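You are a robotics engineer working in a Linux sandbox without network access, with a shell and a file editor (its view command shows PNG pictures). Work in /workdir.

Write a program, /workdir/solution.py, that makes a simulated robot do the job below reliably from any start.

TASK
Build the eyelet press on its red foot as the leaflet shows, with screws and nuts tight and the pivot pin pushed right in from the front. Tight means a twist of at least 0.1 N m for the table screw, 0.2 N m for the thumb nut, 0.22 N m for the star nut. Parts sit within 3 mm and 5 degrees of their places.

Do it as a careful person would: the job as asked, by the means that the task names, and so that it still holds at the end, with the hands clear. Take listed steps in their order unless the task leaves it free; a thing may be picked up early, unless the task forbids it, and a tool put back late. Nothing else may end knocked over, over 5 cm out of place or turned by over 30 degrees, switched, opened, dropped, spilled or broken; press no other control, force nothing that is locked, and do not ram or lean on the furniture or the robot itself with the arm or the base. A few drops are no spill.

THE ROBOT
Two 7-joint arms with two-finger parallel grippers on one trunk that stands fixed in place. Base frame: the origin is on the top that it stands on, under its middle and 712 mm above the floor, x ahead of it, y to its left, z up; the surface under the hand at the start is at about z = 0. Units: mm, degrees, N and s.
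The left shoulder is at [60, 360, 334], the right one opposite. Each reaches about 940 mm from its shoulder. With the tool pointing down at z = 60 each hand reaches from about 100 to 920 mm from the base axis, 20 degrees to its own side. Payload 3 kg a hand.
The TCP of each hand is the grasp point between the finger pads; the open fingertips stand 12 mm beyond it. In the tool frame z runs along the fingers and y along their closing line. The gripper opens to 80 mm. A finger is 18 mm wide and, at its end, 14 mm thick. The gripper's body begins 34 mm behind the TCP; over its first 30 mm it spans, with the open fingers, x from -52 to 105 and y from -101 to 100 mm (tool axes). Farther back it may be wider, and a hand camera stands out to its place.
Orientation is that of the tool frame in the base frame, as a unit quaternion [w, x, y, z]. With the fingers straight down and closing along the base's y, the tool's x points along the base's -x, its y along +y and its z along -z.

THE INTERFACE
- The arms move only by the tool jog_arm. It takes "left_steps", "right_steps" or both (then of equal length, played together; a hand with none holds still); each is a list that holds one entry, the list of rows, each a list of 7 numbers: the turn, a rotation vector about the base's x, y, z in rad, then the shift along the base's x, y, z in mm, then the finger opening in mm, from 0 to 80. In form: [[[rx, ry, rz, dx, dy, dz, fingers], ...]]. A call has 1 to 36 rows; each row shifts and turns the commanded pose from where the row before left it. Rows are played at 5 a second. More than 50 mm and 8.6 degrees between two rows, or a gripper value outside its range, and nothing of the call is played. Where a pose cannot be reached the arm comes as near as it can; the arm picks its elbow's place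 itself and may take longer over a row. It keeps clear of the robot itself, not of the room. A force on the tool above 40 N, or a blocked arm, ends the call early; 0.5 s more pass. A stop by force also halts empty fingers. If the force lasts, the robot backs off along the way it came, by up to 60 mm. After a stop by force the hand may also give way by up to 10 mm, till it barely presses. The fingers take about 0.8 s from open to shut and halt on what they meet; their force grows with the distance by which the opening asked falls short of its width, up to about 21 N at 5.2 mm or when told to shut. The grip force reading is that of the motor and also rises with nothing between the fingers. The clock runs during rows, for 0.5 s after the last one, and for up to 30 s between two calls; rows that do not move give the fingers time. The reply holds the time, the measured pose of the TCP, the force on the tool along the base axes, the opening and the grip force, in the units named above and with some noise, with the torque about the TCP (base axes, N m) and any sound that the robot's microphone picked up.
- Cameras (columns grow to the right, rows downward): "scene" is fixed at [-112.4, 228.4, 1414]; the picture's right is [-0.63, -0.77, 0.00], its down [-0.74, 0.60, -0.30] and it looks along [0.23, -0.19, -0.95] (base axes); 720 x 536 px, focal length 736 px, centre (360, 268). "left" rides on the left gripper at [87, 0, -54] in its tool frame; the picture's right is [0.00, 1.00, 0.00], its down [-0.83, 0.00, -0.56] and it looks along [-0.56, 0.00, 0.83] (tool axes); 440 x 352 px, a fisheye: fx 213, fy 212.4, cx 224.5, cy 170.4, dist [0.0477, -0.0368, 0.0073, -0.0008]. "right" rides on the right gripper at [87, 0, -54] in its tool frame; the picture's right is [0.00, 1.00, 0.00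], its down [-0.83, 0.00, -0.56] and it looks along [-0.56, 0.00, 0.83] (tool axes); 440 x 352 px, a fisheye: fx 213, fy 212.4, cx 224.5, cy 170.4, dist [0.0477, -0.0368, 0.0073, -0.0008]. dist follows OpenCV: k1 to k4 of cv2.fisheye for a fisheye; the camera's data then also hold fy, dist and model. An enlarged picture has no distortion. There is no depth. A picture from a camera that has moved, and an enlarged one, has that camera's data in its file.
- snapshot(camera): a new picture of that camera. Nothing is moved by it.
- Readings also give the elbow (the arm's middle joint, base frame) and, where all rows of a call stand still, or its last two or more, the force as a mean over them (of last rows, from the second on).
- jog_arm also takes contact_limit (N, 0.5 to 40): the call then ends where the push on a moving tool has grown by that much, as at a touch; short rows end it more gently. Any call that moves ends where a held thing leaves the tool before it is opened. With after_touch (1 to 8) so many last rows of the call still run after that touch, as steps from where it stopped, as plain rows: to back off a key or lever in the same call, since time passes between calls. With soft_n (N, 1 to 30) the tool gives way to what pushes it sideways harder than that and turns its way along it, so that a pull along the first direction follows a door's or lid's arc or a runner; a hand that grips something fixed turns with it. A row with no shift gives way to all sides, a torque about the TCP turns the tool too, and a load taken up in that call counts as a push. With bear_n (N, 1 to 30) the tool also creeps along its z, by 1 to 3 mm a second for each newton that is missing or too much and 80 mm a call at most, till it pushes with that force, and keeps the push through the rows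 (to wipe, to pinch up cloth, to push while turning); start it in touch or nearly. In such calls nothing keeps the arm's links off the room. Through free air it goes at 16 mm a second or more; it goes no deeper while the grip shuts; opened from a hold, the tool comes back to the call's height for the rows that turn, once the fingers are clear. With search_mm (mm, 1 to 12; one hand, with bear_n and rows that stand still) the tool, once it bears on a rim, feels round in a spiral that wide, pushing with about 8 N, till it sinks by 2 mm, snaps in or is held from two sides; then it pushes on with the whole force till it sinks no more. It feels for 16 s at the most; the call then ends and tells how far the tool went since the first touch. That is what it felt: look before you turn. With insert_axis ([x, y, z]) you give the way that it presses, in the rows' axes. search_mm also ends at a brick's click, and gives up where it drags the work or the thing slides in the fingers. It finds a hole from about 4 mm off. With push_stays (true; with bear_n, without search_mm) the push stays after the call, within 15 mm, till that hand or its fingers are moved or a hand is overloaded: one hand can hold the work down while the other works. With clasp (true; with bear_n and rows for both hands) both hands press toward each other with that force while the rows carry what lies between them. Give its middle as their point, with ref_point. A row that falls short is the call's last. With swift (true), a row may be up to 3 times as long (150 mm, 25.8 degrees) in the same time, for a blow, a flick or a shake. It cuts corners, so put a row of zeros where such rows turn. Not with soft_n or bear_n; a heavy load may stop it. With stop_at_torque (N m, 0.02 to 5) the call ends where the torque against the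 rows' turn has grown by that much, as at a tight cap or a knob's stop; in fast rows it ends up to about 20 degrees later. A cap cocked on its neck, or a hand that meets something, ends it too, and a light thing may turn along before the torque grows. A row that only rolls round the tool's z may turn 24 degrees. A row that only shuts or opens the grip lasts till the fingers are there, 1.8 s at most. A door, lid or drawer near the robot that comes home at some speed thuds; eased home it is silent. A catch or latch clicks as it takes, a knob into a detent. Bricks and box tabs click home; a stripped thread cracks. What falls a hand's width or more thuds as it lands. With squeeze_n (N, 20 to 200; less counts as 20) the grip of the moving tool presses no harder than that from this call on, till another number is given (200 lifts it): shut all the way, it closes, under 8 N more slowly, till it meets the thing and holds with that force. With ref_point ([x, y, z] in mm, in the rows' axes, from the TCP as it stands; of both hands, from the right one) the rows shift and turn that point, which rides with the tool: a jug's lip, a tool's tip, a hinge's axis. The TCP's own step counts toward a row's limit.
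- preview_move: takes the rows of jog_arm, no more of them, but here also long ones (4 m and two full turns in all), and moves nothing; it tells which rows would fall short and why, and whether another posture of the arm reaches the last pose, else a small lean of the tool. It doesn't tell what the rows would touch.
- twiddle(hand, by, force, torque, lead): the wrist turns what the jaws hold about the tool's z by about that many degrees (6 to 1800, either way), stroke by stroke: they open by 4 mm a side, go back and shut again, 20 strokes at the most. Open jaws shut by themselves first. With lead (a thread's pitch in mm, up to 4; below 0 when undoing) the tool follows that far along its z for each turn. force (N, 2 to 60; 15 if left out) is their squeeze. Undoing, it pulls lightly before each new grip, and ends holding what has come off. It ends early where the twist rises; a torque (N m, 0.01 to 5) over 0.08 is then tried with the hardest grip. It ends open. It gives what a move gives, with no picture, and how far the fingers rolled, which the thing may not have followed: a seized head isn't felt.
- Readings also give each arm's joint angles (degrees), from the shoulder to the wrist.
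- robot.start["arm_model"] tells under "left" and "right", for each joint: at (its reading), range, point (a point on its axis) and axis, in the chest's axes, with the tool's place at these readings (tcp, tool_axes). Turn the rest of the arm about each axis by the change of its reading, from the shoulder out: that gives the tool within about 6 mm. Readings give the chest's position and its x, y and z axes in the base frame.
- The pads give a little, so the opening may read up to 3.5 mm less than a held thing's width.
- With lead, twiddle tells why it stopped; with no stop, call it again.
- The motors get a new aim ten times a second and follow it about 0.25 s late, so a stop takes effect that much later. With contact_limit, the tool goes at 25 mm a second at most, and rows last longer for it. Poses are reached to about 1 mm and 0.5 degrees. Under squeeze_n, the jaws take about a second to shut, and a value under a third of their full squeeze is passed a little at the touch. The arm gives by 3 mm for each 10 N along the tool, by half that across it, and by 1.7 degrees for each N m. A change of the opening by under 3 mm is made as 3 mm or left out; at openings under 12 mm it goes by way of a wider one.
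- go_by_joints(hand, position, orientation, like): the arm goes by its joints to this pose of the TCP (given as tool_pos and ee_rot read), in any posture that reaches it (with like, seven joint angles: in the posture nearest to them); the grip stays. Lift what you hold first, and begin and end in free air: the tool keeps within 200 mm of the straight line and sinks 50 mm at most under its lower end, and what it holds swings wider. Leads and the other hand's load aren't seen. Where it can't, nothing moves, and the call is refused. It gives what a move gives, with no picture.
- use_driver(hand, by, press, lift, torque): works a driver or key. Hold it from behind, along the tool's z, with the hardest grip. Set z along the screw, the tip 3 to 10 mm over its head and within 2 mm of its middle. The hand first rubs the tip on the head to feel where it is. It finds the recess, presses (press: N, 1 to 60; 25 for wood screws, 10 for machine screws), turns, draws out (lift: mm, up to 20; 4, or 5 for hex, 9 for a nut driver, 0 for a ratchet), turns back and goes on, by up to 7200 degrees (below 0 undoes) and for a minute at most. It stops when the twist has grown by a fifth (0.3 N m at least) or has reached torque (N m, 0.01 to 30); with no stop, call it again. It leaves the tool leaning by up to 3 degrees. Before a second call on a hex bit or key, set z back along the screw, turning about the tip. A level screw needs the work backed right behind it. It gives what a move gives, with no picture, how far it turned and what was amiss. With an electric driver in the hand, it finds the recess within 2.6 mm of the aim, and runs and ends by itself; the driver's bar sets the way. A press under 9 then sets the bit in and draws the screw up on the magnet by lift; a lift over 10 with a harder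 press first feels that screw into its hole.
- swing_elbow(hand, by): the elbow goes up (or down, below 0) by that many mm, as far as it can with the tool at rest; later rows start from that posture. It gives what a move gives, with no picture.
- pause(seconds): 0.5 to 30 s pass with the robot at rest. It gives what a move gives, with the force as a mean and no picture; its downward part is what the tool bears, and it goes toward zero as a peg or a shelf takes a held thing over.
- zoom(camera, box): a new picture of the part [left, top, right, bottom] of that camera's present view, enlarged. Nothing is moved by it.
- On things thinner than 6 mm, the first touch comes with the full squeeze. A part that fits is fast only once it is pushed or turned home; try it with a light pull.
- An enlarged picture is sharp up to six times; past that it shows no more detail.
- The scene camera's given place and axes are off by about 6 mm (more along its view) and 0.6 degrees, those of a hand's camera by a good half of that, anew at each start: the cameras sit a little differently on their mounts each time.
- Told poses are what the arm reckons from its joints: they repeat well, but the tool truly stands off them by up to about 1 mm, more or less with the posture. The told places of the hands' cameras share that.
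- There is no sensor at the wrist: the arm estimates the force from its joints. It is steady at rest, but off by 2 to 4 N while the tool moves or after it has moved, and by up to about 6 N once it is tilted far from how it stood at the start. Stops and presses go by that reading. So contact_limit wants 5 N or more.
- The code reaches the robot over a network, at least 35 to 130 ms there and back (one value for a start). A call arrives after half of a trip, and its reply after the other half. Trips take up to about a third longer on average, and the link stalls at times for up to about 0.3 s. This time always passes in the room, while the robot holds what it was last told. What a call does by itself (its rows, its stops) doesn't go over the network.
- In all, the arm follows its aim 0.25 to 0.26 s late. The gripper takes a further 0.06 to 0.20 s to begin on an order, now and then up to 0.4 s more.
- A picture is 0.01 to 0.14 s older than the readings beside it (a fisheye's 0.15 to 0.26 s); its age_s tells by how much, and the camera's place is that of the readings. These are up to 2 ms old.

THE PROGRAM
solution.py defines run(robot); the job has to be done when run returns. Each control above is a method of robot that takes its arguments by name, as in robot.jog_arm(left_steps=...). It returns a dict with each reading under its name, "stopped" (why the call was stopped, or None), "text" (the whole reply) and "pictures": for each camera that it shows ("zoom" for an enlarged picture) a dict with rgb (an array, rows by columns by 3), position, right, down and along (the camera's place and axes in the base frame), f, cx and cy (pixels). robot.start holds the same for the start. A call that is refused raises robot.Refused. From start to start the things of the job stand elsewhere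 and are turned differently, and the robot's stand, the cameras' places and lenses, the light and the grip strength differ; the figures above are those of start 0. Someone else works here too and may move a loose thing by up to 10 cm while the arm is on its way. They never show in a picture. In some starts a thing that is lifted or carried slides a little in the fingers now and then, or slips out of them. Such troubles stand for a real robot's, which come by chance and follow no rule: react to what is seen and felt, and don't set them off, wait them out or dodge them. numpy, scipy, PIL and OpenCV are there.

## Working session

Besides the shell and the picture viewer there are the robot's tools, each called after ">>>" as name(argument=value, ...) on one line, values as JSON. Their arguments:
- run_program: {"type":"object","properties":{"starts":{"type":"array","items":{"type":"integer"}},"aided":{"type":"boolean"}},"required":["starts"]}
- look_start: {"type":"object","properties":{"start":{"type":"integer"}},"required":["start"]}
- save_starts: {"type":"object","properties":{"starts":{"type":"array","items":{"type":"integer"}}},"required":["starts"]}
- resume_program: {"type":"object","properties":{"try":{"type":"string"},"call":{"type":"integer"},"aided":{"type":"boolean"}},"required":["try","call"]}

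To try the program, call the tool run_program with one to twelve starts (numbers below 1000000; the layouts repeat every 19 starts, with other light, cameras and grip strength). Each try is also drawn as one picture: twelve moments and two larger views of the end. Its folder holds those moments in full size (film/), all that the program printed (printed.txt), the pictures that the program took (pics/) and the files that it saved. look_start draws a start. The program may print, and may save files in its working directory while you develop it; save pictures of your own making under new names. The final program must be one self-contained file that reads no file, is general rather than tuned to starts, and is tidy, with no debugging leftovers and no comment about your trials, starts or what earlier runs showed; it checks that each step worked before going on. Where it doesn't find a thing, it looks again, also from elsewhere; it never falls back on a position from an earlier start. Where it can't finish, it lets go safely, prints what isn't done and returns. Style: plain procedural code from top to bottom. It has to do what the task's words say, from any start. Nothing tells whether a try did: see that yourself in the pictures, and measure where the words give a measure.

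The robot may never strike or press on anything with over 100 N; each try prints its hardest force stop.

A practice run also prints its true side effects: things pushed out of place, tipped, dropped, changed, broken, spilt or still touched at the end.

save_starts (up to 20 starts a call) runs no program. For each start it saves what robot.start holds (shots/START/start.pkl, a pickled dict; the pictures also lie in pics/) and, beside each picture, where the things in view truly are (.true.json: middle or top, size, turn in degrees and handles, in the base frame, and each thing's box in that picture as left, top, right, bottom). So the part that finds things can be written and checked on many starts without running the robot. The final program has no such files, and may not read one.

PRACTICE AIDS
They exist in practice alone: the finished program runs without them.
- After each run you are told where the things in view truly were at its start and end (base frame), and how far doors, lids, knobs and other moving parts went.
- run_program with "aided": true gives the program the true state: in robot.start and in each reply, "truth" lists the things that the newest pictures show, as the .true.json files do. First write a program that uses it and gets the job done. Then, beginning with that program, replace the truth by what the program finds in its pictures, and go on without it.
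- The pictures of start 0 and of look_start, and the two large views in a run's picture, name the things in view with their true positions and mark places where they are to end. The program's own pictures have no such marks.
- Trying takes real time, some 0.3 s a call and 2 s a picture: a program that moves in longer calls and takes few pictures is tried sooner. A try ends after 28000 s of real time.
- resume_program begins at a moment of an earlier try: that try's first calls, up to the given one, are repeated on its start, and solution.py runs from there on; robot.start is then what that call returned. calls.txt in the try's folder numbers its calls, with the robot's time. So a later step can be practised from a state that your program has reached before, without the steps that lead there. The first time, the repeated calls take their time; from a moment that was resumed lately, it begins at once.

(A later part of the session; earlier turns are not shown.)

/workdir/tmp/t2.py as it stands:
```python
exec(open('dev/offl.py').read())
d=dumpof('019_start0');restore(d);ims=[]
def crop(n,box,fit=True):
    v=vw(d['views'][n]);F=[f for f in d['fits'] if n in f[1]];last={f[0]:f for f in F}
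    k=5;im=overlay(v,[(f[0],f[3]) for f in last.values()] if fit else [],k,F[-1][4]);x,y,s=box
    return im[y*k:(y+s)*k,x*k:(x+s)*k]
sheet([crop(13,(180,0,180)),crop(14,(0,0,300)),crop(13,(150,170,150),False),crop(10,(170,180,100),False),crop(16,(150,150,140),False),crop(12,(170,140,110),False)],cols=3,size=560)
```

```bash
cd /workdir && cat dev/grasp.py dev/handle.py
```

```text
ANY_WAY, FOUR_WAYS, TWO_WAYS, CROSSWAYS = range(0, 360, 15), (0, 90, 180, 270), (0, 180), (90, 270)
# The turns about z that leave a thing the same.
SAME = dict(table=TWO_WAYS, tube=FOUR_WAYS, star=range(0, 360, 60),
            **dict.fromkeys(('screw', 'anvil', 'thumb', 'spring', 'collar', 'ram'), ANY_WAY))
# Where a thing is gripped: x, height of the fingertips, yaws, width, drawback.
GRIPS = dict(table=[(0, 1.5, (0,), 54, 0), (18, 1.5, TWO_WAYS, 54, 9)], screw=[(0, 15, (0,), 11, 0)],
             anvil=[(0, 21.5, (0,), 20, 0)], thumb=[(0, 6.5, (0,), 25.8, 0)], tube=[(0, 46, (0,), 32, 0)],
             guide=[(0, 1.5, TWO_WAYS, 48, 0), (-8, 1.5, TWO_WAYS, 48, 1), (0, 1.5, CROSSWAYS, 36, 2)],
             arm=[(50, 58, (180,), 25.4, 0), (50, 58, (0,), 25.4, 3), (100, 6, TWO_WAYS, 34, 14), (10, 6, TWO_WAYS, 34, 16)],
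             spring=[(0, 10, (0,), 22.6, 0)], collar=[(0, 1.2, (0,), 32, 0)], ram=[(0, 80, (0,), 22, 0)],
             star=[(0, 6, (0,), 34, 0), (0, 6, (30,), 38, 3)], pin=[(-13, -10, (0,), 19, 0)],
             lever=[(-60, -6, (0,), 11.8, 2), (-60, -6, (180,), 11.8, 0), (-36, -6, TWO_WAYS, 11.8, 4),
                    (-100, -6, TWO_WAYS, 17.6, 12), (-2, 1, TWO_WAYS, 11.8, 12)],
             driver=[(-42, -11, TWO_WAYS, 33, 0), (-17, -11, TWO_WAYS, 27, 3), (-65, -11, TWO_WAYS, 34, 6)])
TILTS = {0: 0, 15: 4, -15: 5, 30: 8, -30: 10, 45: 14, -45: 18}
PLAY = 12.
UP = np.array([0, 0, 1.])


def kind(name):
    return name.rstrip('12')


def grips_of(name):
    """Rows of drawback, the tool's pose in the thing's frame, and width; the best first."""
    rows = []
    for x, tips, yaws, width, drawback in GRIPS[kind(name)]:
        for tilt, cost in TILTS.items():
            height = tips + 12 * np.cos(np.radians(tilt)) + 10 * abs(np.sin(np.radians(tilt)))
            poses = [frame((x, 0, height), yaw, tilt) @ FLIP for yaw in (TWO_WAYS if name == 'pin' else yaws)]
            rows += [(drawback + cost, frame(yaw=90 * (name == 'pin')) @ pose, width) for pose in poses]
    return sorted(rows, key=lambda row: row[0])


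def equals(name, pose):
    """Rows of a cost and a pose in which the thing is as good as in this one."""
    return [(0, pose @ frame(yaw=yaw)) for yaw in SAME.get(kind(name), (0,))]


def takeable(name, pose, width):
    """Like equals, with the poses into which the closing fingers would rock the lever."""
    rolls = (6, -6, 12, -12) if name == 'lever' and width < 15 else ()
    return equals(name, pose) + [(abs(roll), pose @ frame(roll=roll)) for roll in rolls]


def scenes_for(hand, things):
    """For each posture in which the other arm may wait: a cost, that posture, and the surroundings; the best first."""
    around, waits = surroundings(things, np.zeros((0, 4))), rests(OTHER[hand])
    there = np.abs(waits - read(OTHER[hand], 'joint angles')).max(1) < 10
    costs = np.where(there, 0, 8 if hand in state['held'] else 2 * (there.any() | (np.arange(len(waits)) > 0)))
    return [(costs[index], waits[index], dict(around, others=np.r_[STAND, robot_balls(OTHER[hand], waits[index])]))
            for index in np.argsort(costs)]


def tightness(gap):
    return (max(0, 11 - gap) / 3) ** 2 if gap > 2 else np.inf


def ways_out(hand, pose, rise, opening, load, solids, around):
    """Rows of a cost and the poses of a bend and of an end from which the arm can travel."""
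    bend, found = raised(pose, rise), []
    slants = [-pose[:3, 2], *[unit(np.r_[side, height]) for height in (1.5, .4) for side in disc(2, sides=8)]]
    for direction in [UP, *slants]:
        poses = np.array([frame(direction * way) @ bend for way in range(0, 300, 20)])
        balls = carry_balls(poses, np.r_[hand_balls(opening), load])
        free = np.minimum(room_gaps(balls, dict(around, floor=100.)), ball_gaps(balls, around['others']))
        last = np.minimum(free, 24).argmax()
        if free[last] > 16 and (last < 1 or room_gaps(balls[1:last + 1, -len(load):], around).min() > -3):
            gap = min(hand_gap(step, opening, solids) for step in poses[:last + 1])
            found.append((tightness(gap - 2) + 3 * (direction is not UP) + last / 10, bend, poses[last]))
            if direction is UP and gap > 12 and len(inverse(hand, poses[last])) > 20:
                break
    return sorted(found, key=lambda row: row[0])


def reach(hand, name, places, grip, width, scenes, moves=(LEVEL,), rise=25., limit=np.inf, spare=0.):
    """The cheapest way to have the gripped thing at one of the places, moved from it by each of the moves."""
    around, best, options, opening = scenes[0][2], dict(cost=limit), [], width + PLAY
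    solids = np.r_[np.c_[around['points'], np.zeros(len(around['points']))], STAND]
    solids = solids[np.linalg.norm((solids[:, :3] - places[0][1][:3, 3])[:, :2], axis=1) < 420]
    load = load_balls(name, inv(grip))
    for cost, place in places:
        poses = [place @ move @ grip for move in moves]
        if poses[0][2, 2] < -.6 and len(inverse(hand, poses[0])):
            way = [*poses, *[raised(poses[0], height) for height in np.arange(rise, 5, -15)]]
            cost += tightness(spare + min(hand_gap(raised(pose, spare / 2), opening, solids) for pose in way))
            cost += 25 * sum(alike(poses[0], pose, 15, 25) for side, pose in state['failed'] if side == hand)
            options.append((cost, place, poses))
    for cost, place, poses in sorted(options, key=lambda option: option[0]):
        for more, wait, around in scenes:
            if cost + more + .5 > best['cost'] or posture_for(hand, poses, around)[0] + cost + more > best['cost']:
                continue
            for detour, bend, top in ways_out(hand, poses[0], rise, opening, load, solids, around):
                if cost + more + detour < best['cost']:
                    effort, joints = posture_for(hand, [top, frame((top - bend)[:3, 3] / 2) @ bend, bend, *poses], around)
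                    if cost + more + detour + effort < best['cost']:
                        best = dict(cost=cost + more + detour + effort, hand=hand, place=place, grip=grip, width=width,
                                    bend=bend, top=top, joints=joints, wait=wait)
    return best if 'hand' in best else None


def plan_move(name, things, goals, moves=(LEVEL,), rise=25., suits=None, limit=90.):
    """The cheapest way to take the thing so that it can be set down at one of the goals, or None."""
    others = {other: pose for other, pose in things.items() if other != name}
    scenes, best = {hand: scenes_for(hand, others) for hand in HANDS}, None
    own = np.c_[model_of(name)['skin'] + [0, 0, 100], np.zeros(len(model_of(name)['skin']))]
    for drawback, grip, width in grips_of(name):
        if suits and not suits(grip) or hand_gap(raised(grip, 100), width + PLAY, own) < 1.5:
            continue
        for hand in HANDS:
            taking = drawback + 2 < limit and reach(hand, name, takeable(name, things[name], width), grip, width, scenes[hand],
                                                    rise=40 if name == 'ram' else 25, limit=limit - drawback)
            setting = taking and reach(hand, name, goals, grip, width, scenes[hand], moves, rise, limit - drawback - taking['cost'])
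            if setting:
                limit = drawback + taking['cost'] + setting['cost']
                best = dict(taking, total=limit)
    return best


def free_places(name, things):
    """Rows of a cost and a pose on the top with room round it, where both hands reach."""
    resting = UPRIGHT[name][0][0]
    centre = ball_round(carry(resting, model_of(name)['skin']) * [1, 1, 0])
    points = thinned(points_of({other: pose for other, pose in things.items() if other != name}), 8)
    tree = cKDTree(np.r_[points[:, :2], disc(160), carry(things['foot'], oblong(330, 190, 50, corner=60) @ np.eye(2, 3))[:, :2]])
    spots = np.array([[x, y] for x in range(140, 520, 20) for y in range(-420, 421, 20)], float)
    ranges = np.array([np.linalg.norm(spots - SHOULDER[hand][:2], axis=1) for hand in HANDS])
    room = tree.query(spots)[0] - centre[3]
    merit = np.minimum(room, 70) - .4 * np.maximum(0, 300 - ranges.min(0)) - .1 * np.maximum(0, ranges.max(0) - 600)
    chosen = []
    for index in np.argsort(-merit):
        if len(chosen) < 5 and all(np.linalg.norm(spots[index] - spots[other]) > 70 for other in chosen):
            chosen.append(index)
    return [((70 - merit[index]) / 10, frame((*spots[index], 0), yaw) @ frame(-centre[:3]) @ resting)
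            for index in chosen for yaw in range(0, 360, 45)]
def pictures(camera, point, *radii):
    return [view for view in (look(camera, point, radius) for radius in radii) if view]


def regard(camera, name, pose):
    """A close picture of a thing, in a list that is empty if the camera doesn't have it in view."""
    ball = ball_round(carry(pose, model_of(name)['skin']))
    return pictures(camera, ball[:3], max(50, ball[3] + 15))


def confirm(name, views, spread=(3, .2, .01, 2)):
    """Sets a thing's pose by the views if they bear it out. Gives None if it isn't in sight."""
    if not views:
        return None
    pose, score, sight = settle(name, state['things'][name], views, spread)
    if score > .25 and sight > .1:
        state['things'][name] = pose
        return True
    return False if sight > .3 else None


def seen_shift(hand, base, point):
    """How the hand's camera sees a standing thing shifted from its noted pose, near a point on it."""
    pose = state['things'][base]
    return settle(base, pose, pictures(hand, point, 50) + regard(hand, base, pose), (1, .1, .01, .3))[0] @ inv(pose)


def go_to_top(plan):
    hand, other = plan['hand'], OTHER[plan['hand']]
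    if np.abs(plan['wait'] - read(other, 'joint angles')).max() > 10:
        try:
            travel(other, plan['wait'])
        except Trouble:
            park(hand)
            travel(other, plan['wait'])
    travel(hand, plan['joints'])
    state['plans'][hand] = plan
    careful(hand, plan['top'], 2)


def careful(hand, target, rest=0, limit=10):
    """Moves the tool along a straight line on which it should meet nothing."""
    stopped = glide(hand, target, 5, rest, contact_limit=limit)
    if stopped:
        raise Trouble(f'the {hand} hand was stopped: {stopped}')
    if not alike(tool(hand), target, 4, 3):
        raise Trouble(f'the {hand} hand fell short')


def advance(hand, way, distance, limit=7):
    """Moves the tool along a direction till it touches, by that distance at the most."""
    count = int(np.ceil(max(distance, 1) / 2))
    return jog(hand, [[0, 0, 0, *way * distance / count]] * count + [STILL], contact_limit=limit)


def holder(name):
    return next((hand for hand, (held, _) in state['held'].items() if held == name), None)


def fit_hold(hand, views, spread):
    """How the thing sits in the fingers, as the views show it, and the score. The spread's z is the way down."""
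    name, hold = state['held'][hand]
    pose = tool(hand)
    plumb = pose @ frame(tilt=np.degrees(np.arctan2(-pose[2, 0], -pose[2, 2])))
    seen, score, _ = settle(name, pose @ hold, views, spread, about=plumb)
    return inv(pose) @ seen, score


def see_hold(hand, views, spread=(1, .4, .1, .3, .5, .5)):
    state['held'][hand] = state['held'][hand][0], fit_hold(hand, views, spread)[0]


def check_hold(hand, more=()):
    """Makes sure that the thing is still held, and sees whether it has slid."""
    name, hold = state['held'][hand]
    if abs(read(hand, 'width') - state['width'][hand]) > 5:
        raise Trouble(f'the {name} has left the fingers')
    views = regard(hand, name, tool(hand) @ hold) + list(more)
    slid, score = fit_hold(hand, views, (.7, .3, 6, .3, 2.5, .3))
    if not alike(slid, hold, 1.2, 2) and score > fit_hold(hand, views, (.5, .3, .2, .3, .5, .3))[1] + .06:
        log('SLID', name, pp(slid @ inv(hold)))
        state['held'][hand] = name, slid
    return views


def take(name, plan):
    """Picks the thing up and lifts it to where the arm can travel."""
    hand, before = plan['hand'], state['things'][name]
    set_fingers(hand, plan['width'] + PLAY)
    go_to_top(plan)
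    if confirm(name, regard(hand, name, before)) is False:
        raise Trouble(f'the {name} is not where it was')
    careful(hand, state['things'][name] @ inv(before) @ plan['bend'], 2)
    if not confirm(name, regard(hand, name, state['things'][name])):
        raise Trouble(f'the {name} is not where it was')
    shift = state['things'][name] @ inv(before)
    target = shift @ plan['place'] @ plan['grip']
    line_up(hand, shift @ plan['bend'], .6)
    advance(hand, -UP, tool(hand)[2, 3] - target[2, 3])
    if not alike(tool(hand), target, 2.5, 2):
        raise Trouble(f'the fingers met something at the {name}')
    set_fingers(hand, 0)
    if abs(read(hand, 'width') + 1 - plan['width']) > 3.5:
        set_fingers(hand, plan['width'] + PLAY)
        raise Trouble(f'the fingers missed the {name}')
    off = inv(tool(hand)) @ target
    state['held'][hand] = name, frame(off[:3, 3] * [1, 0, 1], tilt=np.degrees(off[0, 2])) @ inv(plan['grip'])
    state['width'][hand] = float(read(hand, 'width'))
    see_hold(hand, regard(hand, name, state['things'].pop(name)))
    careful(hand, shift @ plan['bend'], limit=25)
    careful(hand, plan['top'], limit=15)


def bring(hand, goals, moves=(LEVEL,), rise=25.):
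    """Carries the held thing to the given height over one of the goals; gives the plan."""
    name, hold = state['held'][hand]
    plan = reach(hand, name, goals, inv(hold), state['width'][hand], scenes_for(hand, state['things']), moves, rise, spare=2)
    if not plan:
        raise Trouble(f'no way to set the {name} down as it is held')
    go_to_top(plan)
    check_hold(hand)
    careful(hand, plan['bend'] @ hold @ inv(state['held'][hand][1]), 2)
    return plan


def let_go(hand):
    name, hold = state['held'].pop(hand)
    state['things'][name] = tool(hand) @ hold
    set_fingers(hand, min(80., state['width'][hand] + 1 + PLAY))


def withdraw(plan, name):
    """Takes the open hand away and gives its pictures of the thing from the way."""
    hand = plan['hand']
    careful(hand, raised(tool(hand), plan['bend'][2, 3] - tool(hand)[2, 3]), 2, 15)
    views = regard(hand, name, state['things'][name])
    careful(hand, plan['top'], 2, 15)
    return views + regard(hand, name, state['things'][name])


def set_down(hand, goals):
    """Stands the held thing on the top, at one of the goals."""
    plan, name = bring(hand, goals), state['held'][hand][0]
    advance(hand, -UP, (tool(hand) @ state['held'][hand][1] - plan['place'])[2, 3] + 3, 6)
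    let_go(hand)
    state['things'][name][2, 3] = plan['place'][2, 3]
    if confirm(name, withdraw(plan, name)) is False:
        raise Trouble(f'the {name} did not stay where it was put')


def set_aside(name, plan=None):
    goals = free_places(name, state['things'])
    plan = plan or plan_move(name, state['things'], goals)
    if plan:
        take(name, plan)
        set_down(plan['hand'], goals)
    return bool(plan)


def make_room(name):
    """Moves the thing to a free place or, where it can't be taken, the parts next to it."""
    if name in UPRIGHT and set_aside(name):
        return
    own = cKDTree(points_of({name: state['things'][name]}))
    near = {other: own.query(points_of({other: pose}))[0].min() for other, pose in state['things'].items()
            if other in SEATS and other in UPRIGHT and other != name and other not in state['placed']}
    for count in (1, 2):
        for others in combinations(sorted((other for other in near if near[other] < 110), key=near.get), count):
            rest = {other: pose for other, pose in state['things'].items() if other not in others}
            if plan_move(name, rest, equals(name, rest[name])) and any(set_aside(other) for other in others):
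                return
    raise Trouble(f'no way to take the {name}')


def fetch(name, goals, moves=(LEVEL,), rise=25., suits=None):
    """Takes the thing so that it can be set down at one of the goals; gives the hand."""
    for limit in (36, 90, 90, 90):
        plan = plan_move(name, state['things'], goals, moves, rise, suits)
        if plan and plan['total'] > limit and name in UPRIGHT:
            easier = plan_move(name, state['things'], free_places(name, state['things']), limit=plan['total'] - 15)
            if easier and set_aside(name, easier):
                continue
        if plan:
            take(name, plan)
            return plan['hand']
        make_room(name)
    raise Trouble(f'no way to take the {name}')
```

```bash
cd /workdir && cat dev/drive.py dev/job.py dev/t2.py dev/step.py
```

```text
REAR, TIP_DOWN = frame((-80, 0, 0), tilt=90), frame((0, 0, 101), tilt=90)
BACKED_OFF = frame((0, 0, -90))


def leaves_rear_free(grip):
    return hand_gap(raised(REAR, 300), 50, carry_balls(raised(grip, 300)[None], hand_balls(40))[0]) > 3


def meeting(grips, side):
    """A pose in the air, pointing to that side, at which both hands can grip the driver; and the postures before it."""
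    around, options = surroundings(state['things'], np.zeros((0, 4)), 100.), []
    for x, z, yaw, tilt in product((400, 330, 260), (330, 420), (90, 65, 115), (45, 25, 60)):
        pose = frame((x, 0, z), yaw if side == 'left' else -yaw, tilt)
        ways = {hand: posture_for(hand, [pose @ grip @ BACKED_OFF, pose @ grip], around, hand_balls(80)) for hand, grip in grips.items()}
        balls = np.concatenate([load_balls('driver', pose), *carry_balls(pose @ np.array(list(grips.values())), hand_balls(60))])
        if min(room_gaps(balls, around), ball_gaps(balls, STAND)) > 35:
            options.append((sum(cost for cost, _ in ways.values()), pose, ways))
    cost, pose, ways = min(options, key=lambda option: option[0], default=(np.inf, None, None))
    if cost == np.inf:
        raise Trouble('no room to pass the driver from hand to hand')
    return pose, {hand: joints for hand, (_, joints) in ways.items()}


def hand_over(giver, grip, width):
    """Passes the driver to the other hand, which takes it with the given grip."""
    taker = OTHER[giver]
    own = inv(state['held'][giver][1])
    pose, postures = meeting({giver: own, taker: grip}, giver if grip is REAR else taker)
    set_fingers(taker, width + 18)
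    for hand in (giver, taker):
        travel(hand, postures[hand])
    careful(giver, pose @ own, 2)
    see_hold(giver, check_hold(giver, regard(taker, 'driver', pose)), (1.5, .5, 1.5, 1, 2, 1))
    target = tool(giver) @ state['held'][giver][1] @ grip
    careful(taker, target @ frame((0, 0, -40)))
    line_up(taker, target @ frame((0, 0, -40)), .6)
    careful(taker, target)
    set_fingers(taker, 0)
    log('widths', read(giver, 'width'), read(taker, 'width'), read(giver, 'ft_force'), read(taker, 'ft_force'))
    if abs(read(taker, 'width') + 1 - width) > 6:
        raise Trouble('the second hand missed the driver')
    state['held'][taker], state['width'][taker] = ('driver', inv(grip)), float(read(taker, 'width'))
    del state['held'][giver]
    set_fingers(giver, state['width'][giver] + 22)
    careful(giver, tool(giver) @ BACKED_OFF, 2)
    see_hold(taker, check_hold(taker, regard(giver, 'driver', pose)), (1, .5, 1, 1, 1, 1))
    park(giver)


def from_behind(hand):
    return state['held'][hand][1][2, 0] > .9


def get_driver():
    """Gives the hand that holds the driver from behind."""
    hand = holder('driver') or fetch('driver', [(0, state['homes']['driver'])], suits=leaves_rear_free)
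    if not from_behind(hand):
        mark('held driver')
        state['first grip'] = inv(state['held'][hand][1]), state['width'][hand]
        hand_over(hand, REAR, 33)
        mark('passed driver')
    return holder('driver')


def shaft_end(views):
    """The pixel at which the driver ends, from the edges that stay put in pictures with different backgrounds."""
    slopes = [sum(dot(slope, slope) for slope in (cv2.Sobel(view['tone'], cv2.CV_32F, *order) for order in ((1, 0), (0, 1))))
              / (4 * view['grain']) ** 2 for view in views]
    lasting = np.sqrt(np.sort(slopes, axis=0)[1])
    for least in (7, 10, 14, 5):
        mask = cv2.morphologyEx(np.uint8(lasting > least), cv2.MORPH_CLOSE, np.ones((1, 25)))
        count, labels, stats, _ = cv2.connectedComponentsWithStats(cv2.morphologyEx(mask, cv2.MORPH_OPEN, np.ones((41, 15))))
        if count > 1:
            rows, columns = np.nonzero(labels == 1 + stats[1:, cv2.CC_STAT_AREA].argmax())
            end = columns[rows < rows.min() + 20]
            if 4.5 < len(end) / 20 * 245 / views[0]['f'] < 8.3:
                return np.array([np.median(end) + .5, rows.min() + 2])
    raise Trouble('the tip of the driver is not to be seen')


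def see_tip(hand):
    """Sees how the driver, held from behind, leans in the fingers."""
    start, views, length = tool(hand), [], np.linalg.norm(carry(state['held'][hand][1], (101, 0, 0)))
    for shift in disc(30, sides=5):
        glide(hand, start @ frame((*shift, 0)), contact_limit=10)
        views += pictures(hand, carry(tool(hand), (0, 0, 181)), 55)
    eye = state['lens'][hand]['place'] @ state['mount'][hand]
    ray = unit(eye[:3, :3] @ np.r_[(shaft_end(views) - views[0]['centre']) / views[0]['f'], 1])
    ahead = -ray @ eye[:3, 3]
    tip = eye[:3, 3] + ray * (ahead + np.sqrt(length ** 2 + ahead ** 2 - eye[:3, 3] @ eye[:3, 3]))
    log('TIP', views[-1]['n'], tip)
    state['held'][hand] = 'driver', nudge([0, 0, 0, *np.degrees(np.cross(UP, tip / length))]) @ frame((0, 0, length - 101), tilt=-90)


def touch_with_tip(hand, place, within):
    """Lowers the upright driver onto a place; gives how far above it the tip seems to have stopped."""
    target = seen_shift(hand, 'foot', place[:3, 3]) @ place @ TIP_DOWN @ inv(state['held'][hand][1])
    careful(hand, raised(target, 22))
    careful(hand, raised(target, within))
    line_up(hand, raised(target, within), .4)
    advance(hand, -UP, 2 * within + 2, 6)
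    return (tool(hand) - target)[2, 3]


def drive(name):
    """Tightens a screw that has been run down: the bit turns on the head till it drops in and the twist has grown."""
    hand, foot = get_driver(), state['things']['foot']
    head = foot @ frame((SEATS[name][1][0, 3], 0, 32))
    plan = bring(hand, [(0, head @ frame(yaw=yaw) @ TIP_DOWN) for yaw in ANY_WAY], [frame(roll=roll) for roll in range(0, 201, 50)], 40)
    head = plan['place'] @ inv(TIP_DOWN)
    see_tip(hand)
    longer = touch_with_tip(hand, frame(carry(foot, (0, 16, 28)) - head[:3, 3]) @ head, 10)
    log('longer', longer)
    state['held'][hand] = 'driver', state['held'][hand][1] @ frame((longer, 0, 0))
    careful(hand, raised(tool(hand), 44), limit=20)
    careful(hand, raised(head, 40) @ TIP_DOWN @ inv(state['held'][hand][1]))
    see_tip(hand)
    above = touch_with_tip(hand, head, 3.5)
    twists = [read(hand, 'ft_torque')[2]]
    jog(hand, [STILL] * 5, bear_n=10)
    idle, twists, z = (twists[0] + read(hand, 'ft_torque')[2]) / 2, [0, 0], tool(hand)[2, 3] - above
    while len(twists) < 22 and np.mean(twists[-2:]) < .45:
        jog(hand, [[0, 0, -np.radians(5), 0, 0, 0]] * 2 + [STILL] * 2, bear_n=10)
        twists.append(read(hand, 'ft_torque')[2] - idle)
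        log('   turn %.1f %.2f' % (tool(hand)[2, 3] - z, twists[-1]), read(hand, 'width'))
    jog(hand, [[0, 0, np.radians(2.5), 0, 0, 2]] * 6)
    careful(hand, raised(tool(hand), 30), limit=20)
    careful(hand, raised(tool(hand), (plan['top'] - tool(hand))[2, 3]), 2)
    if np.mean(twists[-2:]) < .45:
        raise Trouble(f'{name} did not get tight')


def put_back(name):
    goals = [(0, state['homes'][name])]
    hand = holder(name) or fetch(name, goals)
    if from_behind(hand):
        hand_over(hand, *state['first grip'])
    set_down(holder(name), goals)
# The leaflet's order: what each part sits on, its seat there, and how far before the seat it first meets something.
SEATS = dict(table=('foot', frame((0, 0, 20)), 0), screw1=('foot', frame((-28, 0, 16)), 12), screw2=('foot', frame((28, 0, 16)), 12),
             anvil=('foot', frame((0, 0, 7.5)), 20.5), guide=('foot', frame((59, 0, 20)), 20.5),
             thumb=('foot', frame((63, 0, 30)), 10.5), tube=('foot', frame((117, 0, 20)), 101.5),
             arm=('foot', frame((0, 0, 80)), 41.5), spring=('arm', frame((0, 0, 22)), 3),
             collar=('foot', frame((117, 0, 102)), 19.5), ram=('arm', frame((0, 0, -31.5)), 79.5),
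             star=('foot', frame((117, 0, 110)), 11.5), lever=('arm', frame((50.3, 0, 65)), 25),
             pin=('arm', frame((50.3, -12.7, 65)), 36))
# For each thread: its pitch, the degrees of a stroke, the height of the fingertips, and the height of the part when it is down.
THREADS = dict(screw1=(1., 240, 29, 10), screw2=(1., 120, 29, 10), thumb=(1., 70, 40.5, 30), star=(1.25, 120, 118, 110))
NUTS = ('thumb', 'star')
# Moves from the seat that the hand needs room for.
MOVES = dict(tube=[frame((0, 0, 13))], thumb=[frame((0, 0, 4.5))], star=[frame((0, 0, 3))], pin=[frame((0, -41, 0)), LEVEL])


def seat_of(name):
    base, seat, _ = SEATS[name]
    return state['things'][base] @ seat


def aim(hand, name, turn, way):
    """Lines the held part up just before its seat; gives the tool's pose with the part seated."""
    base, _, entry = SEATS[name]
    for _ in range(3):
        views = pictures(hand, seat_of(name)[:3, 3] - way * entry, 50) + check_hold(hand)
        see_hold(hand, views, (.7, .3, .1, .3, .3, .3))
        seen = settle(base, state['things'][base], views + regard(hand, base, state['things'][base]), (1, .1, .01, .3))[0]
        target = seen @ SEATS[name][1] @ turn @ inv(state['held'][hand][1])
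        ready = frame(-way * (entry + 4)) @ target
        done = alike(tool(hand), ready, 2.5, 1)
        line_up(hand, ready)
        if done:
            break
    return target


def push_home(hand, target, way, force=10, enough=1.2):
    """Moves the tool along the way to the target, and feels for the opening if it's stopped. Gives what is left of the way."""
    def left():
        return (target - tool(hand))[:3, 3] @ way
    for _ in range(3):
        advance(hand, way, left() + 3)
        if left() > enough:
            jog(hand, [STILL] * 5, bear_n=force, search_mm=4, insert_axis=way.tolist())
        if left() < enough:
            break
    return left()


def stroke(hand, start, degrees, step, opening):
    """Grips, turns, opens and goes back to the start. Gives the degrees turned and the twist borne at their end."""
    count = int(np.ceil(degrees / step))
    jog(hand, [[*STILL, 0]])
    stopped = jog(hand, [[0, 0, -np.radians(degrees) / count, 0, 0, 0]] * count + [STILL] * 2, **(dict(stop_at_torque=.6) if step < 20 else {}))
    turned, twist, w = (yaw_of(start @ FLIP) - yaw_of(tool(hand) @ FLIP) + 60) % 360 - 60, read(hand, 'ft_torque')[2], read(hand, 'width')
    jog(hand, [[*STILL, opening], STILL, STILL])
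    twist -= read(hand, 'ft_torque')[2]
    log('   stroke %.0f %.2f' % (turned, twist), w, bool(stopped), (tool(hand) - start)[:3, 3])
    count = int(np.ceil(max(turned, 1) / 20))
    jog(hand, [[0, 0, np.radians(turned) / count, 0, 0, 0]] * count + [STILL])
    glide(hand, start, contact_limit=10)
    return turned, twist


def height_over(hand, name, seat, guess):
    """How far above its seat the camera sees a part, or the guess if it doesn't see it well."""
    pose = raised(seat, guess)
    pose, score, _ = settle(name, pose, regard(hand, name, pose), (.5, .5, 3, .01, .01, 30 * (name == 'star') + .01), about=pose)
    return (pose - seat)[2, 3] if score > .25 else guess


def run_down(name):
    """Turns a screw or nut down its thread with the fingers, stroke by stroke; a nut till it is tight."""
    pitch, degrees, tips, down = THREADS[name]
    seat = raised(seat_of(name), down - SEATS[name][1][2, 3])
    grip, width = frame((0, 0, tips + 12 - down)) @ FLIP, GRIPS[kind(name)][-1][3]
    others = {other: pose for other, pose in state['things'].items() if other != name}
    places, moves = [(0, seat @ frame(yaw=yaw)) for yaw in range(0, 360, 5)], [frame(yaw=-turn) for turn in np.linspace(0, degrees, 7)]
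    plans = [plan for plan in (reach(hand, name, places, grip, width - 3, scenes_for(hand, others), moves) for hand in HANDS) if plan]
    if not plans:
        raise Trouble(f'no way to turn the {name}')
    plan = min(plans, key=lambda plan: plan['cost'])
    log(short(plan))
    hand, opening = plan['hand'], width + 9
    set_fingers(hand, opening)
    go_to_top(plan)
    careful(hand, plan['bend'], 2)
    shift = seen_shift(hand, 'foot', seat[:3, 3])
    start, seat = shift @ plan['place'] @ grip, shift @ seat
    line_up(hand, raised(start, 18), .4)
    if advance(hand, -UP, 18 if name in NUTS else 22, 6):
        start = raised(start, (tool(hand) - start)[2, 3] + .8)
    if abs(start[2, 3] - tips - 12) > 3:
        raise Trouble(f'the fingers met something at the {name}')
    line_up(hand, start, .4)
    height, twists = height_over(hand, name, seat, 5), [0, 0]
    for _ in range(int(360 * (height / pitch + 4) / degrees)):
        turned, twist = stroke(hand, start, degrees, 6 if name in NUTS and height < 1.8 else 20, opening)
        twists.append(twist)
        height -= pitch * turned / 360
        if len(twists) % 4 == 0 and (height > 0 or name in NUTS):
            height = height_over(hand, name, seat, height)
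        log('   height %.1f' % height)
        if height < 1.5 and min(twists[-2:]) > .28 if name in NUTS else height < -1:
            break
    done = height_over(hand, name, seat, 2) < 1.2 and (name not in NUTS or min(twists[-2:]) > .28)
    state['things'][name] = raised(seat_of(name), down - SEATS[name][1][2, 3])
    withdraw(plan, name)
    if not done:
        raise Trouble(f'the {name} did not go down its thread')


def upright(grip):
    return grip[2, 2] < -.99


def mount(name):
    """Fetches a part and puts it in its seat."""
    entry, moves = SEATS[name][2], MOVES.get(name, [LEVEL])
    way = seat_of(name)[:3, 1] if name == 'pin' else -UP
    rise, goals = 25 if name == 'pin' else max(25, entry + 6) - moves[0][2, 3], equals(name, seat_of(name))
    hand = holder(name) or fetch(name, goals, moves, rise, upright if name in NUTS else None)
    mark('held ' + name)
    plan = bring(hand, goals, moves, rise)
    careful(hand, frame(-way * (entry + 5)) @ plan['place'] @ inv(state['held'][hand][1]), 2)
    target = aim(hand, name, inv(seat_of(name)) @ plan['place'], way)
    if name in NUTS:
        advance(hand, way, 16, 6)
        log('nut at', (tool(hand) - target)[2, 3])
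    elif name == 'tube':
        push_home(hand, raised(target, 16), way)
    elif push_home(hand, target, way) > 2.5:
        log('NOT HOME')
    let_go(hand)
    state['things'][name] = plan['place']
    state['placed'].append(name)
    views = withdraw(plan, name)
    for view in views:
        pose, score, sight = settle(name, plan['place'], [view], (1.5, 2, 2, 2))
        base = settle(SEATS[name][0], state['things'][SEATS[name][0]], [view], (1.5, .3, .01, .4))
        log('CHECK', name, pp(inv(base[0] @ inv(state['things'][SEATS[name][0]]) @ plan['place']) @ pose), '%.2f %.2f base %.2f' % (score, sight, base[1]))


def back_off(hand):
    """Takes the hand back into free air the way it came."""
    if hand in state['held'] and abs(read(hand, 'width') - state['width'][hand]) > 5:
        state['lost'].append(state['held'].pop(hand)[0])
    plan = state['plans'].pop(hand, None)
    if plan:
        state['failed'].append((hand, plan['place'] @ plan['grip']))
        if tool(hand)[2, 3] < plan['bend'][2, 3]:
            glide(hand, raised(tool(hand), (plan['bend'] - tool(hand))[2, 3]), 5, contact_limit=20)
        glide(hand, frame((plan['top'] - tool(hand))[:3, 3]) @ tool(hand), 5, 2, contact_limit=20)


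def recover():
    """After a step that went wrong: hands clear, and a new look at where things are."""
    for hand in HANDS:
        back_off(hand)
    if not state['held']:
        find_loose(survey()[0])


STEPS = [(mount, 'table'), (mount, 'screw1'), (mount, 'screw2'), (run_down, 'screw2'), (run_down, 'screw1'),
         (drive, 'screw1'), (drive, 'screw2'), (put_back, 'driver'), (mount, 'anvil'), (mount, 'guide'),
         (mount, 'thumb'), (run_down, 'thumb'), (mount, 'tube'), (mount, 'arm'), (mount, 'spring'), (mount, 'collar'),
         (mount, 'ram'), (mount, 'star'), (run_down, 'star'), (mount, 'lever'), (mount, 'pin')]
traced('plan_move', 'take', 'bring', 'aim', 'push_home', 'set_down', 'make_room', 'hand_over')
def run(robot):
    try:
        if 'BLOB' in globals(): resume(robot, BLOB)
        else: begin(robot); take_stock(); mark('stock')
        state.setdefault('step', 0); state['step'] = globals().get('STEP', state['step']); state.setdefault('lost', []); state.setdefault('plans', {})
        for action, name in STEPS[state['step']:]:
            for attempt in range(3):
                try: action(name); break
                except Trouble as e:
                    log('TROUBLE', action.__name__, name, e); print('T:', name, str(e)[-60:]); mark('trouble')
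                    recover()
            else: raise Trouble('gave up')
            state['step'] += 1; mark(action.__name__ + ' ' + name)
        for hand in HANDS: park(hand)
        print('DONE')
    except Exception: log(traceback.format_exc()); print('FAILED', traceback.format_exc()[-100:])
    finish()
STEP = 5
```

```bash
cd /workdir && cat dev/mod.py dev/parts.py dev/debug.py
```

```text
def disc(width, x=0., y=0., sides=36):
    a = np.arange(sides) * 2 * np.pi / sides
    return np.c_[x + width / 2 * np.cos(a), y + width / 2 * np.sin(a)]


def oblong(length, width, x=0., y=0., corner=0., steps=5):
    outline = []
    for k, (sx, sy) in enumerate([(1, 1), (-1, 1), (-1, -1), (1, -1)]):
        for a in (k + np.linspace(0, 1, steps if corner else 1)) * np.pi / 2:
            outline.append([x + sx * (length / 2 - corner) + corner * np.cos(a),
                            y + sy * (width / 2 - corner) + corner * np.sin(a)])
    return np.array(outline)


def prism(outline, low, high, use='tbs', at=np.eye(4), weight=1., taper=1.):
    """A piece of a model. Its edges in use: t(op), b(ottom), s(ides); h marks a hole's rim or a line."""
    ring = np.asarray(outline, float)
    return dict(lower=np.c_[ring, np.full(len(ring), low)], upper=np.c_[ring * taper, np.full(len(ring), high)],
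                use=use, at=at, weight=weight)


def hole(outline, height, at=np.eye(4), weight=2.):
    return prism(outline, height, height, 'th', at, weight)


def lathed(at, *steps):
    """The pieces of a round thing, from its (place along the axis, width, edges in use up to there)."""
    return [prism(disc(a[1]), a[0], b[0], b[2], at, taper=b[1] / a[1]) for a, b in zip(steps, steps[1:])]


def between(a, b, gap):
    """Points from a to b, ends included, no farther apart than the gap."""
    return np.linspace(a, b, 1 + int(np.ceil(np.linalg.norm(b - a, axis=-1).max() / gap)))


def edges_of(piece):
    """Rows of point, direction, the two faces' normals, whether only an outline shows, and length."""
    lower, upper, use = piece['lower'], piece['upper'], piece['use']
    side = np.roll(lower, -1, 0) - lower
    up = np.array([0, 0, 1.])
    out = unit(np.cross(side, upper - lower))
    gap = np.clip(np.linalg.norm(side, axis=1).sum() / 70, .8, 6)
    rows = []
    for i in range(len(lower)):
        following = (i + 1) % len(lower)
        for mark, a, b, one, two in (('t', upper[i], upper[following], up, up if 'h' in use else out[i]),
                                     ('b', lower[i], lower[following], -up, out[i]),
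                                     ('s', lower[i], upper[i], out[i - 1], out[i])):
            length = np.linalg.norm(b - a)
            count = int(np.clip(length / gap, 1, 20 if mark == 's' else 60))
            for s in (np.arange(count) + .5) / count if mark in use else ():
                rows.append([*(a + s * (b - a)), *unit(b - a), *one, *two, mark == 's' and one @ two > .8, length / count])
    return np.array(rows).reshape(-1, 14)


def skin_of(piece, gap):
    """Points all over a piece's surface."""
    lower, upper = piece['lower'], piece['upper']
    both = np.stack([lower, upper], 1)
    rims = np.concatenate([between(a, b, gap)[:-1] for a, b in zip(both, np.roll(both, -1, 0))])
    stations = [lower.mean(0), rims[:, 0], rims[:, 1], upper.mean(0)]
    points = np.concatenate([between(a, b, gap).reshape(-1, 3) for a, b in zip(stations, stations[1:])])
    points = np.r_[rims[:, 1], rims[:, 0], points]
    return carry(piece['at'], points[np.unique(np.round(points / (.7 * gap)), axis=0, return_index=True)[1]])


def ball_round(points):
    middle = (points.min(0) + points.max(0)) / 2
    return np.r_[middle, np.linalg.norm(points - middle, axis=1).max()]


def build(*pieces, gap=3.):
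    """A model: its edges, the planes that bound each solid piece, and its skin. The first piece gives its colour."""
    rows, planes, skin = [], [], []
    for piece in pieces:
        edges, at = edges_of(piece), piece['at']
        rows.append(np.c_[carry(at, edges[:, :3]), (edges[:, 3:12].reshape(-1, 3) @ at[:3, :3].T).reshape(-1, 9),
                          edges[:, 12], edges[:, 13] * piece['weight']])
        if 'h' not in piece['use']:
            normals = np.r_[disc(2, sides=16) @ np.eye(2, 3), [[0, 0, 1], [0, 0, -1]]]
            low, high = ((piece[end] @ normals.T).max(0) for end in ('lower', 'upper'))
            reach = np.r_[np.minimum(low, high)[:16] - .3, high[16] - .2, low[17] - .2]
            reach[:16] -= .007 * (reach[0] + reach[8]) * (len(piece['lower']) > 30)
            planes.append(np.c_[normals, -reach] @ inv(at))
            skin.append(skin_of(piece, gap))
    rows = np.concatenate(rows)
    return dict(points=rows[:, :3], along=rows[:, 3:6], face1=rows[:, 6:9], face2=rows[:, 9:12], smooth=rows[:, 12] > 0,
                weight=rows[:, 13], planes=np.array(planes), skin=np.concatenate(skin),
                patch=skin[0][::1 + len(skin[0]) // 150], balls=np.array([ball_round(part) for part in skin]))
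SIDEWAYS, OTHER_SIDE, LENGTHWAYS = frame(roll=90), frame(roll=-90), frame(tilt=90)
SHEET, CAGE = frame(tilt=-63.2), frame((0, 0, 265), tilt=-90)
CHEEK = [[34.3, 22], [66.3, 22], [66.3, 71], [59.3, 78], [41.3, 78], [34.3, 71]]
STAR = disc(2, sides=48) * (17.25 + 1.93 * np.cos(np.arange(48) * np.pi / 4))[:, None]
MODELS = dict(
    foot=build(prism(oblong(194, 84, 50, 0, 12), 1, 19), prism(oblong(190, 80, 50), 19, 20, ''), hole(disc(10.3), 20),
               *[hole(disc(5.8, x), 20) for x in (-28, 28)],
               *[prism(disc(10.4, x, side * y), 20, 24.3, 't', weight=.3) for x, y in ((-33, 35), (137, 31)) for side in (1, -1)],
               prism(disc(6.1, 63), 20, 40.4, 's'), prism(oblong(20, 20, 117), 20, 98.5, 'bs', weight=2),
               prism(oblong(16.5, 16.5, 117), 98.5, 101.7, 't'), prism(disc(8, 117), 101.7, 121.2, 's'), gap=4),
    tray=build(prism(oblong(199, 148), 0, 8, 'tb'), prism(oblong(90.7, 32, -50, 52, 4), 8, 17.5, 't'),
               prism(oblong(32, 32, 22.2, 52, 4), 8, 19.8, 't'), hole(disc(10.4, 22.2, 52), 19.8),
               prism(oblong(32, 32, 72.1, 52, 4), 8, 37.5, 't'), prism(oblong(11.7, 23.8, -24), 8, 13, 't'),
               *[prism(oblong(7.3, 6, x, y), 8, 20.5, 't') for x in (61.5, 78) for y in (-36.5, -50.3)], gap=5),
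    leaflet=build(prism(oblong(54, 123, 46, -134, 7), -1, 0, 't', SHEET, 2), prism(oblong(297, 420, 148.5), -2, 0, 't', SHEET),
                  *[hole(oblong(88, 80, 141 + 88 * row, 80 * column), 0, SHEET, .5) for row in (0, 1) for column in range(-2, 3)],
                  *[hole(oblong(88, width, 53, y), 0, SHEET, .5) for width, y in ((80, 160), (160, 40), (160, -120))], gap=10),
    fan=build(prism(disc(40, 10, -75), 40, 42, '', CAGE),
              *lathed(CAGE, (-5, 200, ''), (28, 268, ''), (38, 268, 'tb'), (73, 185, 't'), (81, 90, 't')),
              prism(disc(100), -110, -5, 's', CAGE), prism(disc(205, -10), 0, 22, 't'),
              prism(disc(60, 40), 22, 220, ''), prism(disc(70, -62), 22, 55, ''), gap=12),
    driver=build(*lathed(LENGTHWAYS, (-25, 24.8, ''), (-8, 25.5, 'bs'), (-3, 23, 's'), (0, 16, 'st')),
                 *lathed(LENGTHWAYS, (-103, 18, ''), (-100, 26, 'bs'), (-95, 31, 's'), (-88, 32.5, 'st'), (-58, 32.5, 's'),
                         (-40, 29.5, 's'), (-25, 24.8, 's')),
                 prism(disc(6), 0, 86, 'st', LENGTHWAYS), *lathed(LENGTHWAYS, (86, 5.6, ''), (97, 5.4, 's'), (101, 1.5, 's'))),
    table=build(prism(oblong(80, 54, corner=4.2), 0, 8), hole(disc(10.9), 8), *[hole(disc(6.65, x), 8) for x in (-28, 28)]),
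    screw=build(prism(disc(11), 18, 21.3), prism(disc(5.9), 1, 18, 's'), prism(disc(9), 21.3, 22, ''), prism(disc(4), 0, 1, ''), gap=2),
    anvil=build(prism(disc(20), 20.5, 30), prism(disc(9.8), 0, 20.5, 's'), prism(disc(5), 30, 34, 't', weight=.3)),
    guide=build(prism(oblong(36, 48, corner=2), 0, 10), prism(oblong(5, 48, -15.5), 10, 18, 'ts'), hole(disc(6.6, 4), 10)),
    thumb=build(prism(disc(25.8), 6.8, 16), prism(disc(15), 0, 6.8, 'bs'), hole(disc(6.3), 16)),
    tube=build(prism(oblong(32, 32, corner=3.4), 0, 60), hole(oblong(20.9, 20.9), 60)),
    arm=build(prism(oblong(156, 34, 59, 0, 7.8), 0, 21.6), hole(oblong(20.6, 20.6, 117), 21.6), hole(disc(13), 22),
              prism(disc(30.9, sides=12), 21.6, 24.6, 't'), prism(CHEEK, 6.7, 12.7, at=SIDEWAYS),
              prism(CHEEK, -12.7, -6.7, at=SIDEWAYS), prism(oblong(3, 13.4, 35.8), 22, 56.9, 't'),
              hole(disc(8.8, 50.3, 65), 12.7, SIDEWAYS), hole(disc(8.8, 50.3, -65), 12.7, OTHER_SIDE)),
    spring=build(prism(disc(22.6), 0, 26)),
    collar=build(prism(disc(32), 0, 8), hole(disc(9), 8)),
    ram=build(prism(disc(22), 79.5, 88), prism(disc(11.8), 0, 79.5, 's')),
    star=build(prism(STAR, 5, 16), prism(disc(18), 0, 5, 'bs'), hole(disc(8.5), 16)),
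    lever=build(prism(disc(17.6), -130, -76, 'bs', LENGTHWAYS), prism(oblong(64, 11.8, -44), -7, 7, 'tb'),
                prism([[-8, -12], [8, -12], [12, -8], [12, 8], [8, 12], [-8, 12], [-12, 8], [-12, -8]], -5.9, 5.9, at=SIDEWAYS),
                hole(disc(9), 5.9, SIDEWAYS), hole(disc(9), 5.9, OTHER_SIDE)),
    pin=build(prism(disc(19), 0, 12, at=SIDEWAYS), prism(disc(8), -36, 0, 's', SIDEWAYS)),
)
NEUTRAL = (-.05, .03)
COLOURS = dict(leaflet=((-1.3, -.4), (.15, .7), (.02, .3)), fan=((-.7, .2), (-.7, -.15), (-.2, .05)),
               foot=((-1.3, -.7), (.4, .7), (.15, .35)), arm=((-1.35, -.7), (.35, .65), (.12, .3)),
               tray=((-.9, -.2), (.55, 1.1), (-.25, -.05)), driver=((-.9, -.2), (-.8, -.3), (-.05, .2)),
               table=((-.95, -.4), (0, .18), NEUTRAL), collar=((-.95, -.4), (0, .18), NEUTRAL),
               screw=((-1, -.2), (0, .25), NEUTRAL), ram=((-.9, -.2), (0, .2), NEUTRAL),
               guide=((-.6, .3), (0, .22), NEUTRAL), spring=((-1.3, -.6), (-.55, -.25), (-.03, .08)),
               anvil=((-1.15, -.4), (.6, 1.15), (-.27, -.1)), thumb=((-1.15, -.4), (.6, 1.15), (-.27, -.1)),
               pin=((-.8, -.2), (.9, 1.3), (-.45, -.28)), tube=((-1.6, -.8), (-.08, .1), NEUTRAL),
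               star=((-1.6, -.85), (-.08, .1), NEUTRAL), lever=((-1.7, -.95), (-.08, .1), NEUTRAL))
LEVEL, ALL_ROUND = np.eye(4), range(0, 360, 4)
UPRIGHT = dict(foot=[(LEVEL, ALL_ROUND)], tray=[(LEVEL, ALL_ROUND)], leaflet=[(LEVEL, range(-20, 21, 2))],
               fan=[(LEVEL, range(-30, 51, 5))], driver=[(frame((0, 0, 12.3), tilt=3.5), range(0, 360, 3))],
               table=[(LEVEL, range(0, 180, 6))], guide=[(LEVEL, range(0, 360, 9))], tube=[(LEVEL, range(0, 90, 10))],
               arm=[(LEVEL, ALL_ROUND)], star=[(LEVEL, range(0, 60, 12))], anvil=[(LEVEL, [0]), (frame((0, 0, 8)), [0])],
               lever=[(frame((0, 0, height), tilt=-1.3), ALL_ROUND) for height in (12.3, 20.3)],
               **{name: [(LEVEL, [0])] for name in ('thumb', 'spring', 'collar')})
SURE = dict(leaflet=.28, fan=.28, tray=.28, driver=.27, spring=.33)


# ---- development only ----
import pickle, time, functools, traceback, warnings; warnings.simplefilter("ignore")
np.set_printoptions(precision=2, suppress=True, linewidth=170)
LOG = open('log.txt', 'w'); VIEWS = []; T0 = time.time(); CALLS = [0]
def log(*a): print('[%d %.0fs]' % (CALLS[0], state.get('reading', {}).get('clock', 0)), *a, file=LOG, flush=True)
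def pp(T): return '(%.1f %.1f %.1f | %.1f %.1f %.1f)' % (*T[:3, 3], *Rotation.from_matrix(T[:3, :3]).as_euler('ZYX', degrees=True))
def short(a):
    if isinstance(a, np.ndarray): return pp(a) if a.shape == (4, 4) else str(a) if a.size < 9 else '<arr>'
    if isinstance(a, (list, tuple)): return '[' + ' '.join(short(x) for x in a) + ']' if len(a) < 9 else '<%d>' % len(a)
    if isinstance(a, dict) and 'grip' in a: return '<%s tilt %.0f cost %.0f %.0f wait %.0f at %s top %s>' % (a['hand'], np.degrees(np.arcsin(a['grip'][2, 0])), a['cost'], a.get('total', 0), a['wait'][0], pp(a['place'] @ a['grip'] @ FLIP), a['top'][:3, 3].round())
    if isinstance(a, dict): return '<view>' if 'tone' in a else '{' + ' '.join(f'{k}={short(v)}' for k, v in a.items()) + '}' if len(a) < 9 and 'tree' not in a else '<dict>'
    return '%.2f' % a if isinstance(a, float) else str(a)
def traced(*names):
    for n in names:
        def wrap(f):
            @functools.wraps(f)
            def g(*a, **k):
                t = time.process_time()
                try: r = f(*a, **k)
                except Exception as e: log(f.__name__, *map(short, a), 'RAISED', repr(e)); raise
                log(f.__name__, *map(short, a), short(k) if k else '', '->', short(r), 'cpu %.1f' % (time.process_time() - t)); return r
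            return g
        globals()[n] = wrap(globals()[n])
_ask, _make_view, _look = ask, make_view, look
def ask(control, **k):
    try: r = _ask(control, **k)
    except state['robot'].Refused as e: log('REFUSED', control, str(e)[:200]); raise
    CALLS[0] += 1
    extra = [l for l in r['text'].split('\n') if l and not l.startswith(('left_', 'right_', 'chest', 'clock', 'stops so far', 'left joints allow', 'right joints allow'))]
    if control != 'zoom' and control != 'snapshot' and (extra or r.get('stopped')): log('  >', control, ' / '.join(extra)[:400])
    return r
def make_view(camera, picture): return dict(_make_view(camera, picture), rgb=picture['rgb'])
def look(*a):
    v = _look(*a)
    if v:
        v['n'] = len(VIEWS); w = {k: x for k, x in v.items() if k not in ('tone', 'rgb')}
        VIEWS.append(dict(w, jpg=cv2.imencode('.webp', v['rgb'], [cv2.IMWRITE_WEBP_QUALITY, 97])[1], call=CALLS[0]))
    return v
def snapshot_state():
    s = {k: v for k, v in state.items() if k not in ('robot', 'reading', 'lens', 'rated')}
    s['lens'] = {c: {k: v for k, v in l.items() if k != 'rgb'} | dict(shape=l['rgb'].shape) for c, l in state['lens'].items()}
    return pickle.loads(pickle.dumps(s))
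MARKS = []
def mark(tag): MARKS.append((tag, CALLS[0], snapshot_state())); log('MARK', tag)
def finish():
    mark('end'); pickle.dump(dict(views=VIEWS, marks=MARKS, fits=FITS), open('dump.pkl', 'wb'))
    log('real %.0f cpu %.0f' % (time.time() - T0, time.process_time()))

_settle = settle
QUIET = [0]
def settle(name, pose, views, spread, *a, **k):
    r = _settle(name, pose, views, spread, *a, **k)
    if not QUIET[0]:
        d = difference(pose, r[0]); R = k['about'][:3, :3] if k.get('about') is not None else np.eye(3)
        log('   fit', name, [v.get('n') for v in views], 'hold' if k.get('about') is not None else '', 'd', d[3:] @ R, np.degrees(d[:3] @ R), 'score %.2f sight %.2f' % r[1:])
        FITS.append((name, [v.get('n') for v in views], pose, r[0], k.get('things') or all_things(), CALLS[0]))
    return r
FITS = []
_find = find
def find(*a, **k):
    QUIET[0] += 1
    try: r = _find(*a, **k)
    finally: QUIET[0] -= 1
    for n in a[0]:
        R = sorted([x for x in state['rated'] if x[1] == n], key=lambda x: -x[0])
        log('   found', n, 'MISSING' if n in r else pp(state['things'][n]), ' '.join('%.2f' % x[0] + ('*' if n not in r and np.linalg.norm((x[2] - state['things'][n])[:3, 3]) < 10 else '') for x in R))
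    return r
def resume(robot, blob):
    import base64, zlib
    CALLS[0] = FIRST_CALL
    state.update(pickle.loads(zlib.decompress(base64.b64decode(blob))), robot=robot, reading=dict(robot.start))
    for l in state['lens'].values(): l['rgb'] = np.zeros(l['shape'], np.uint8)
```

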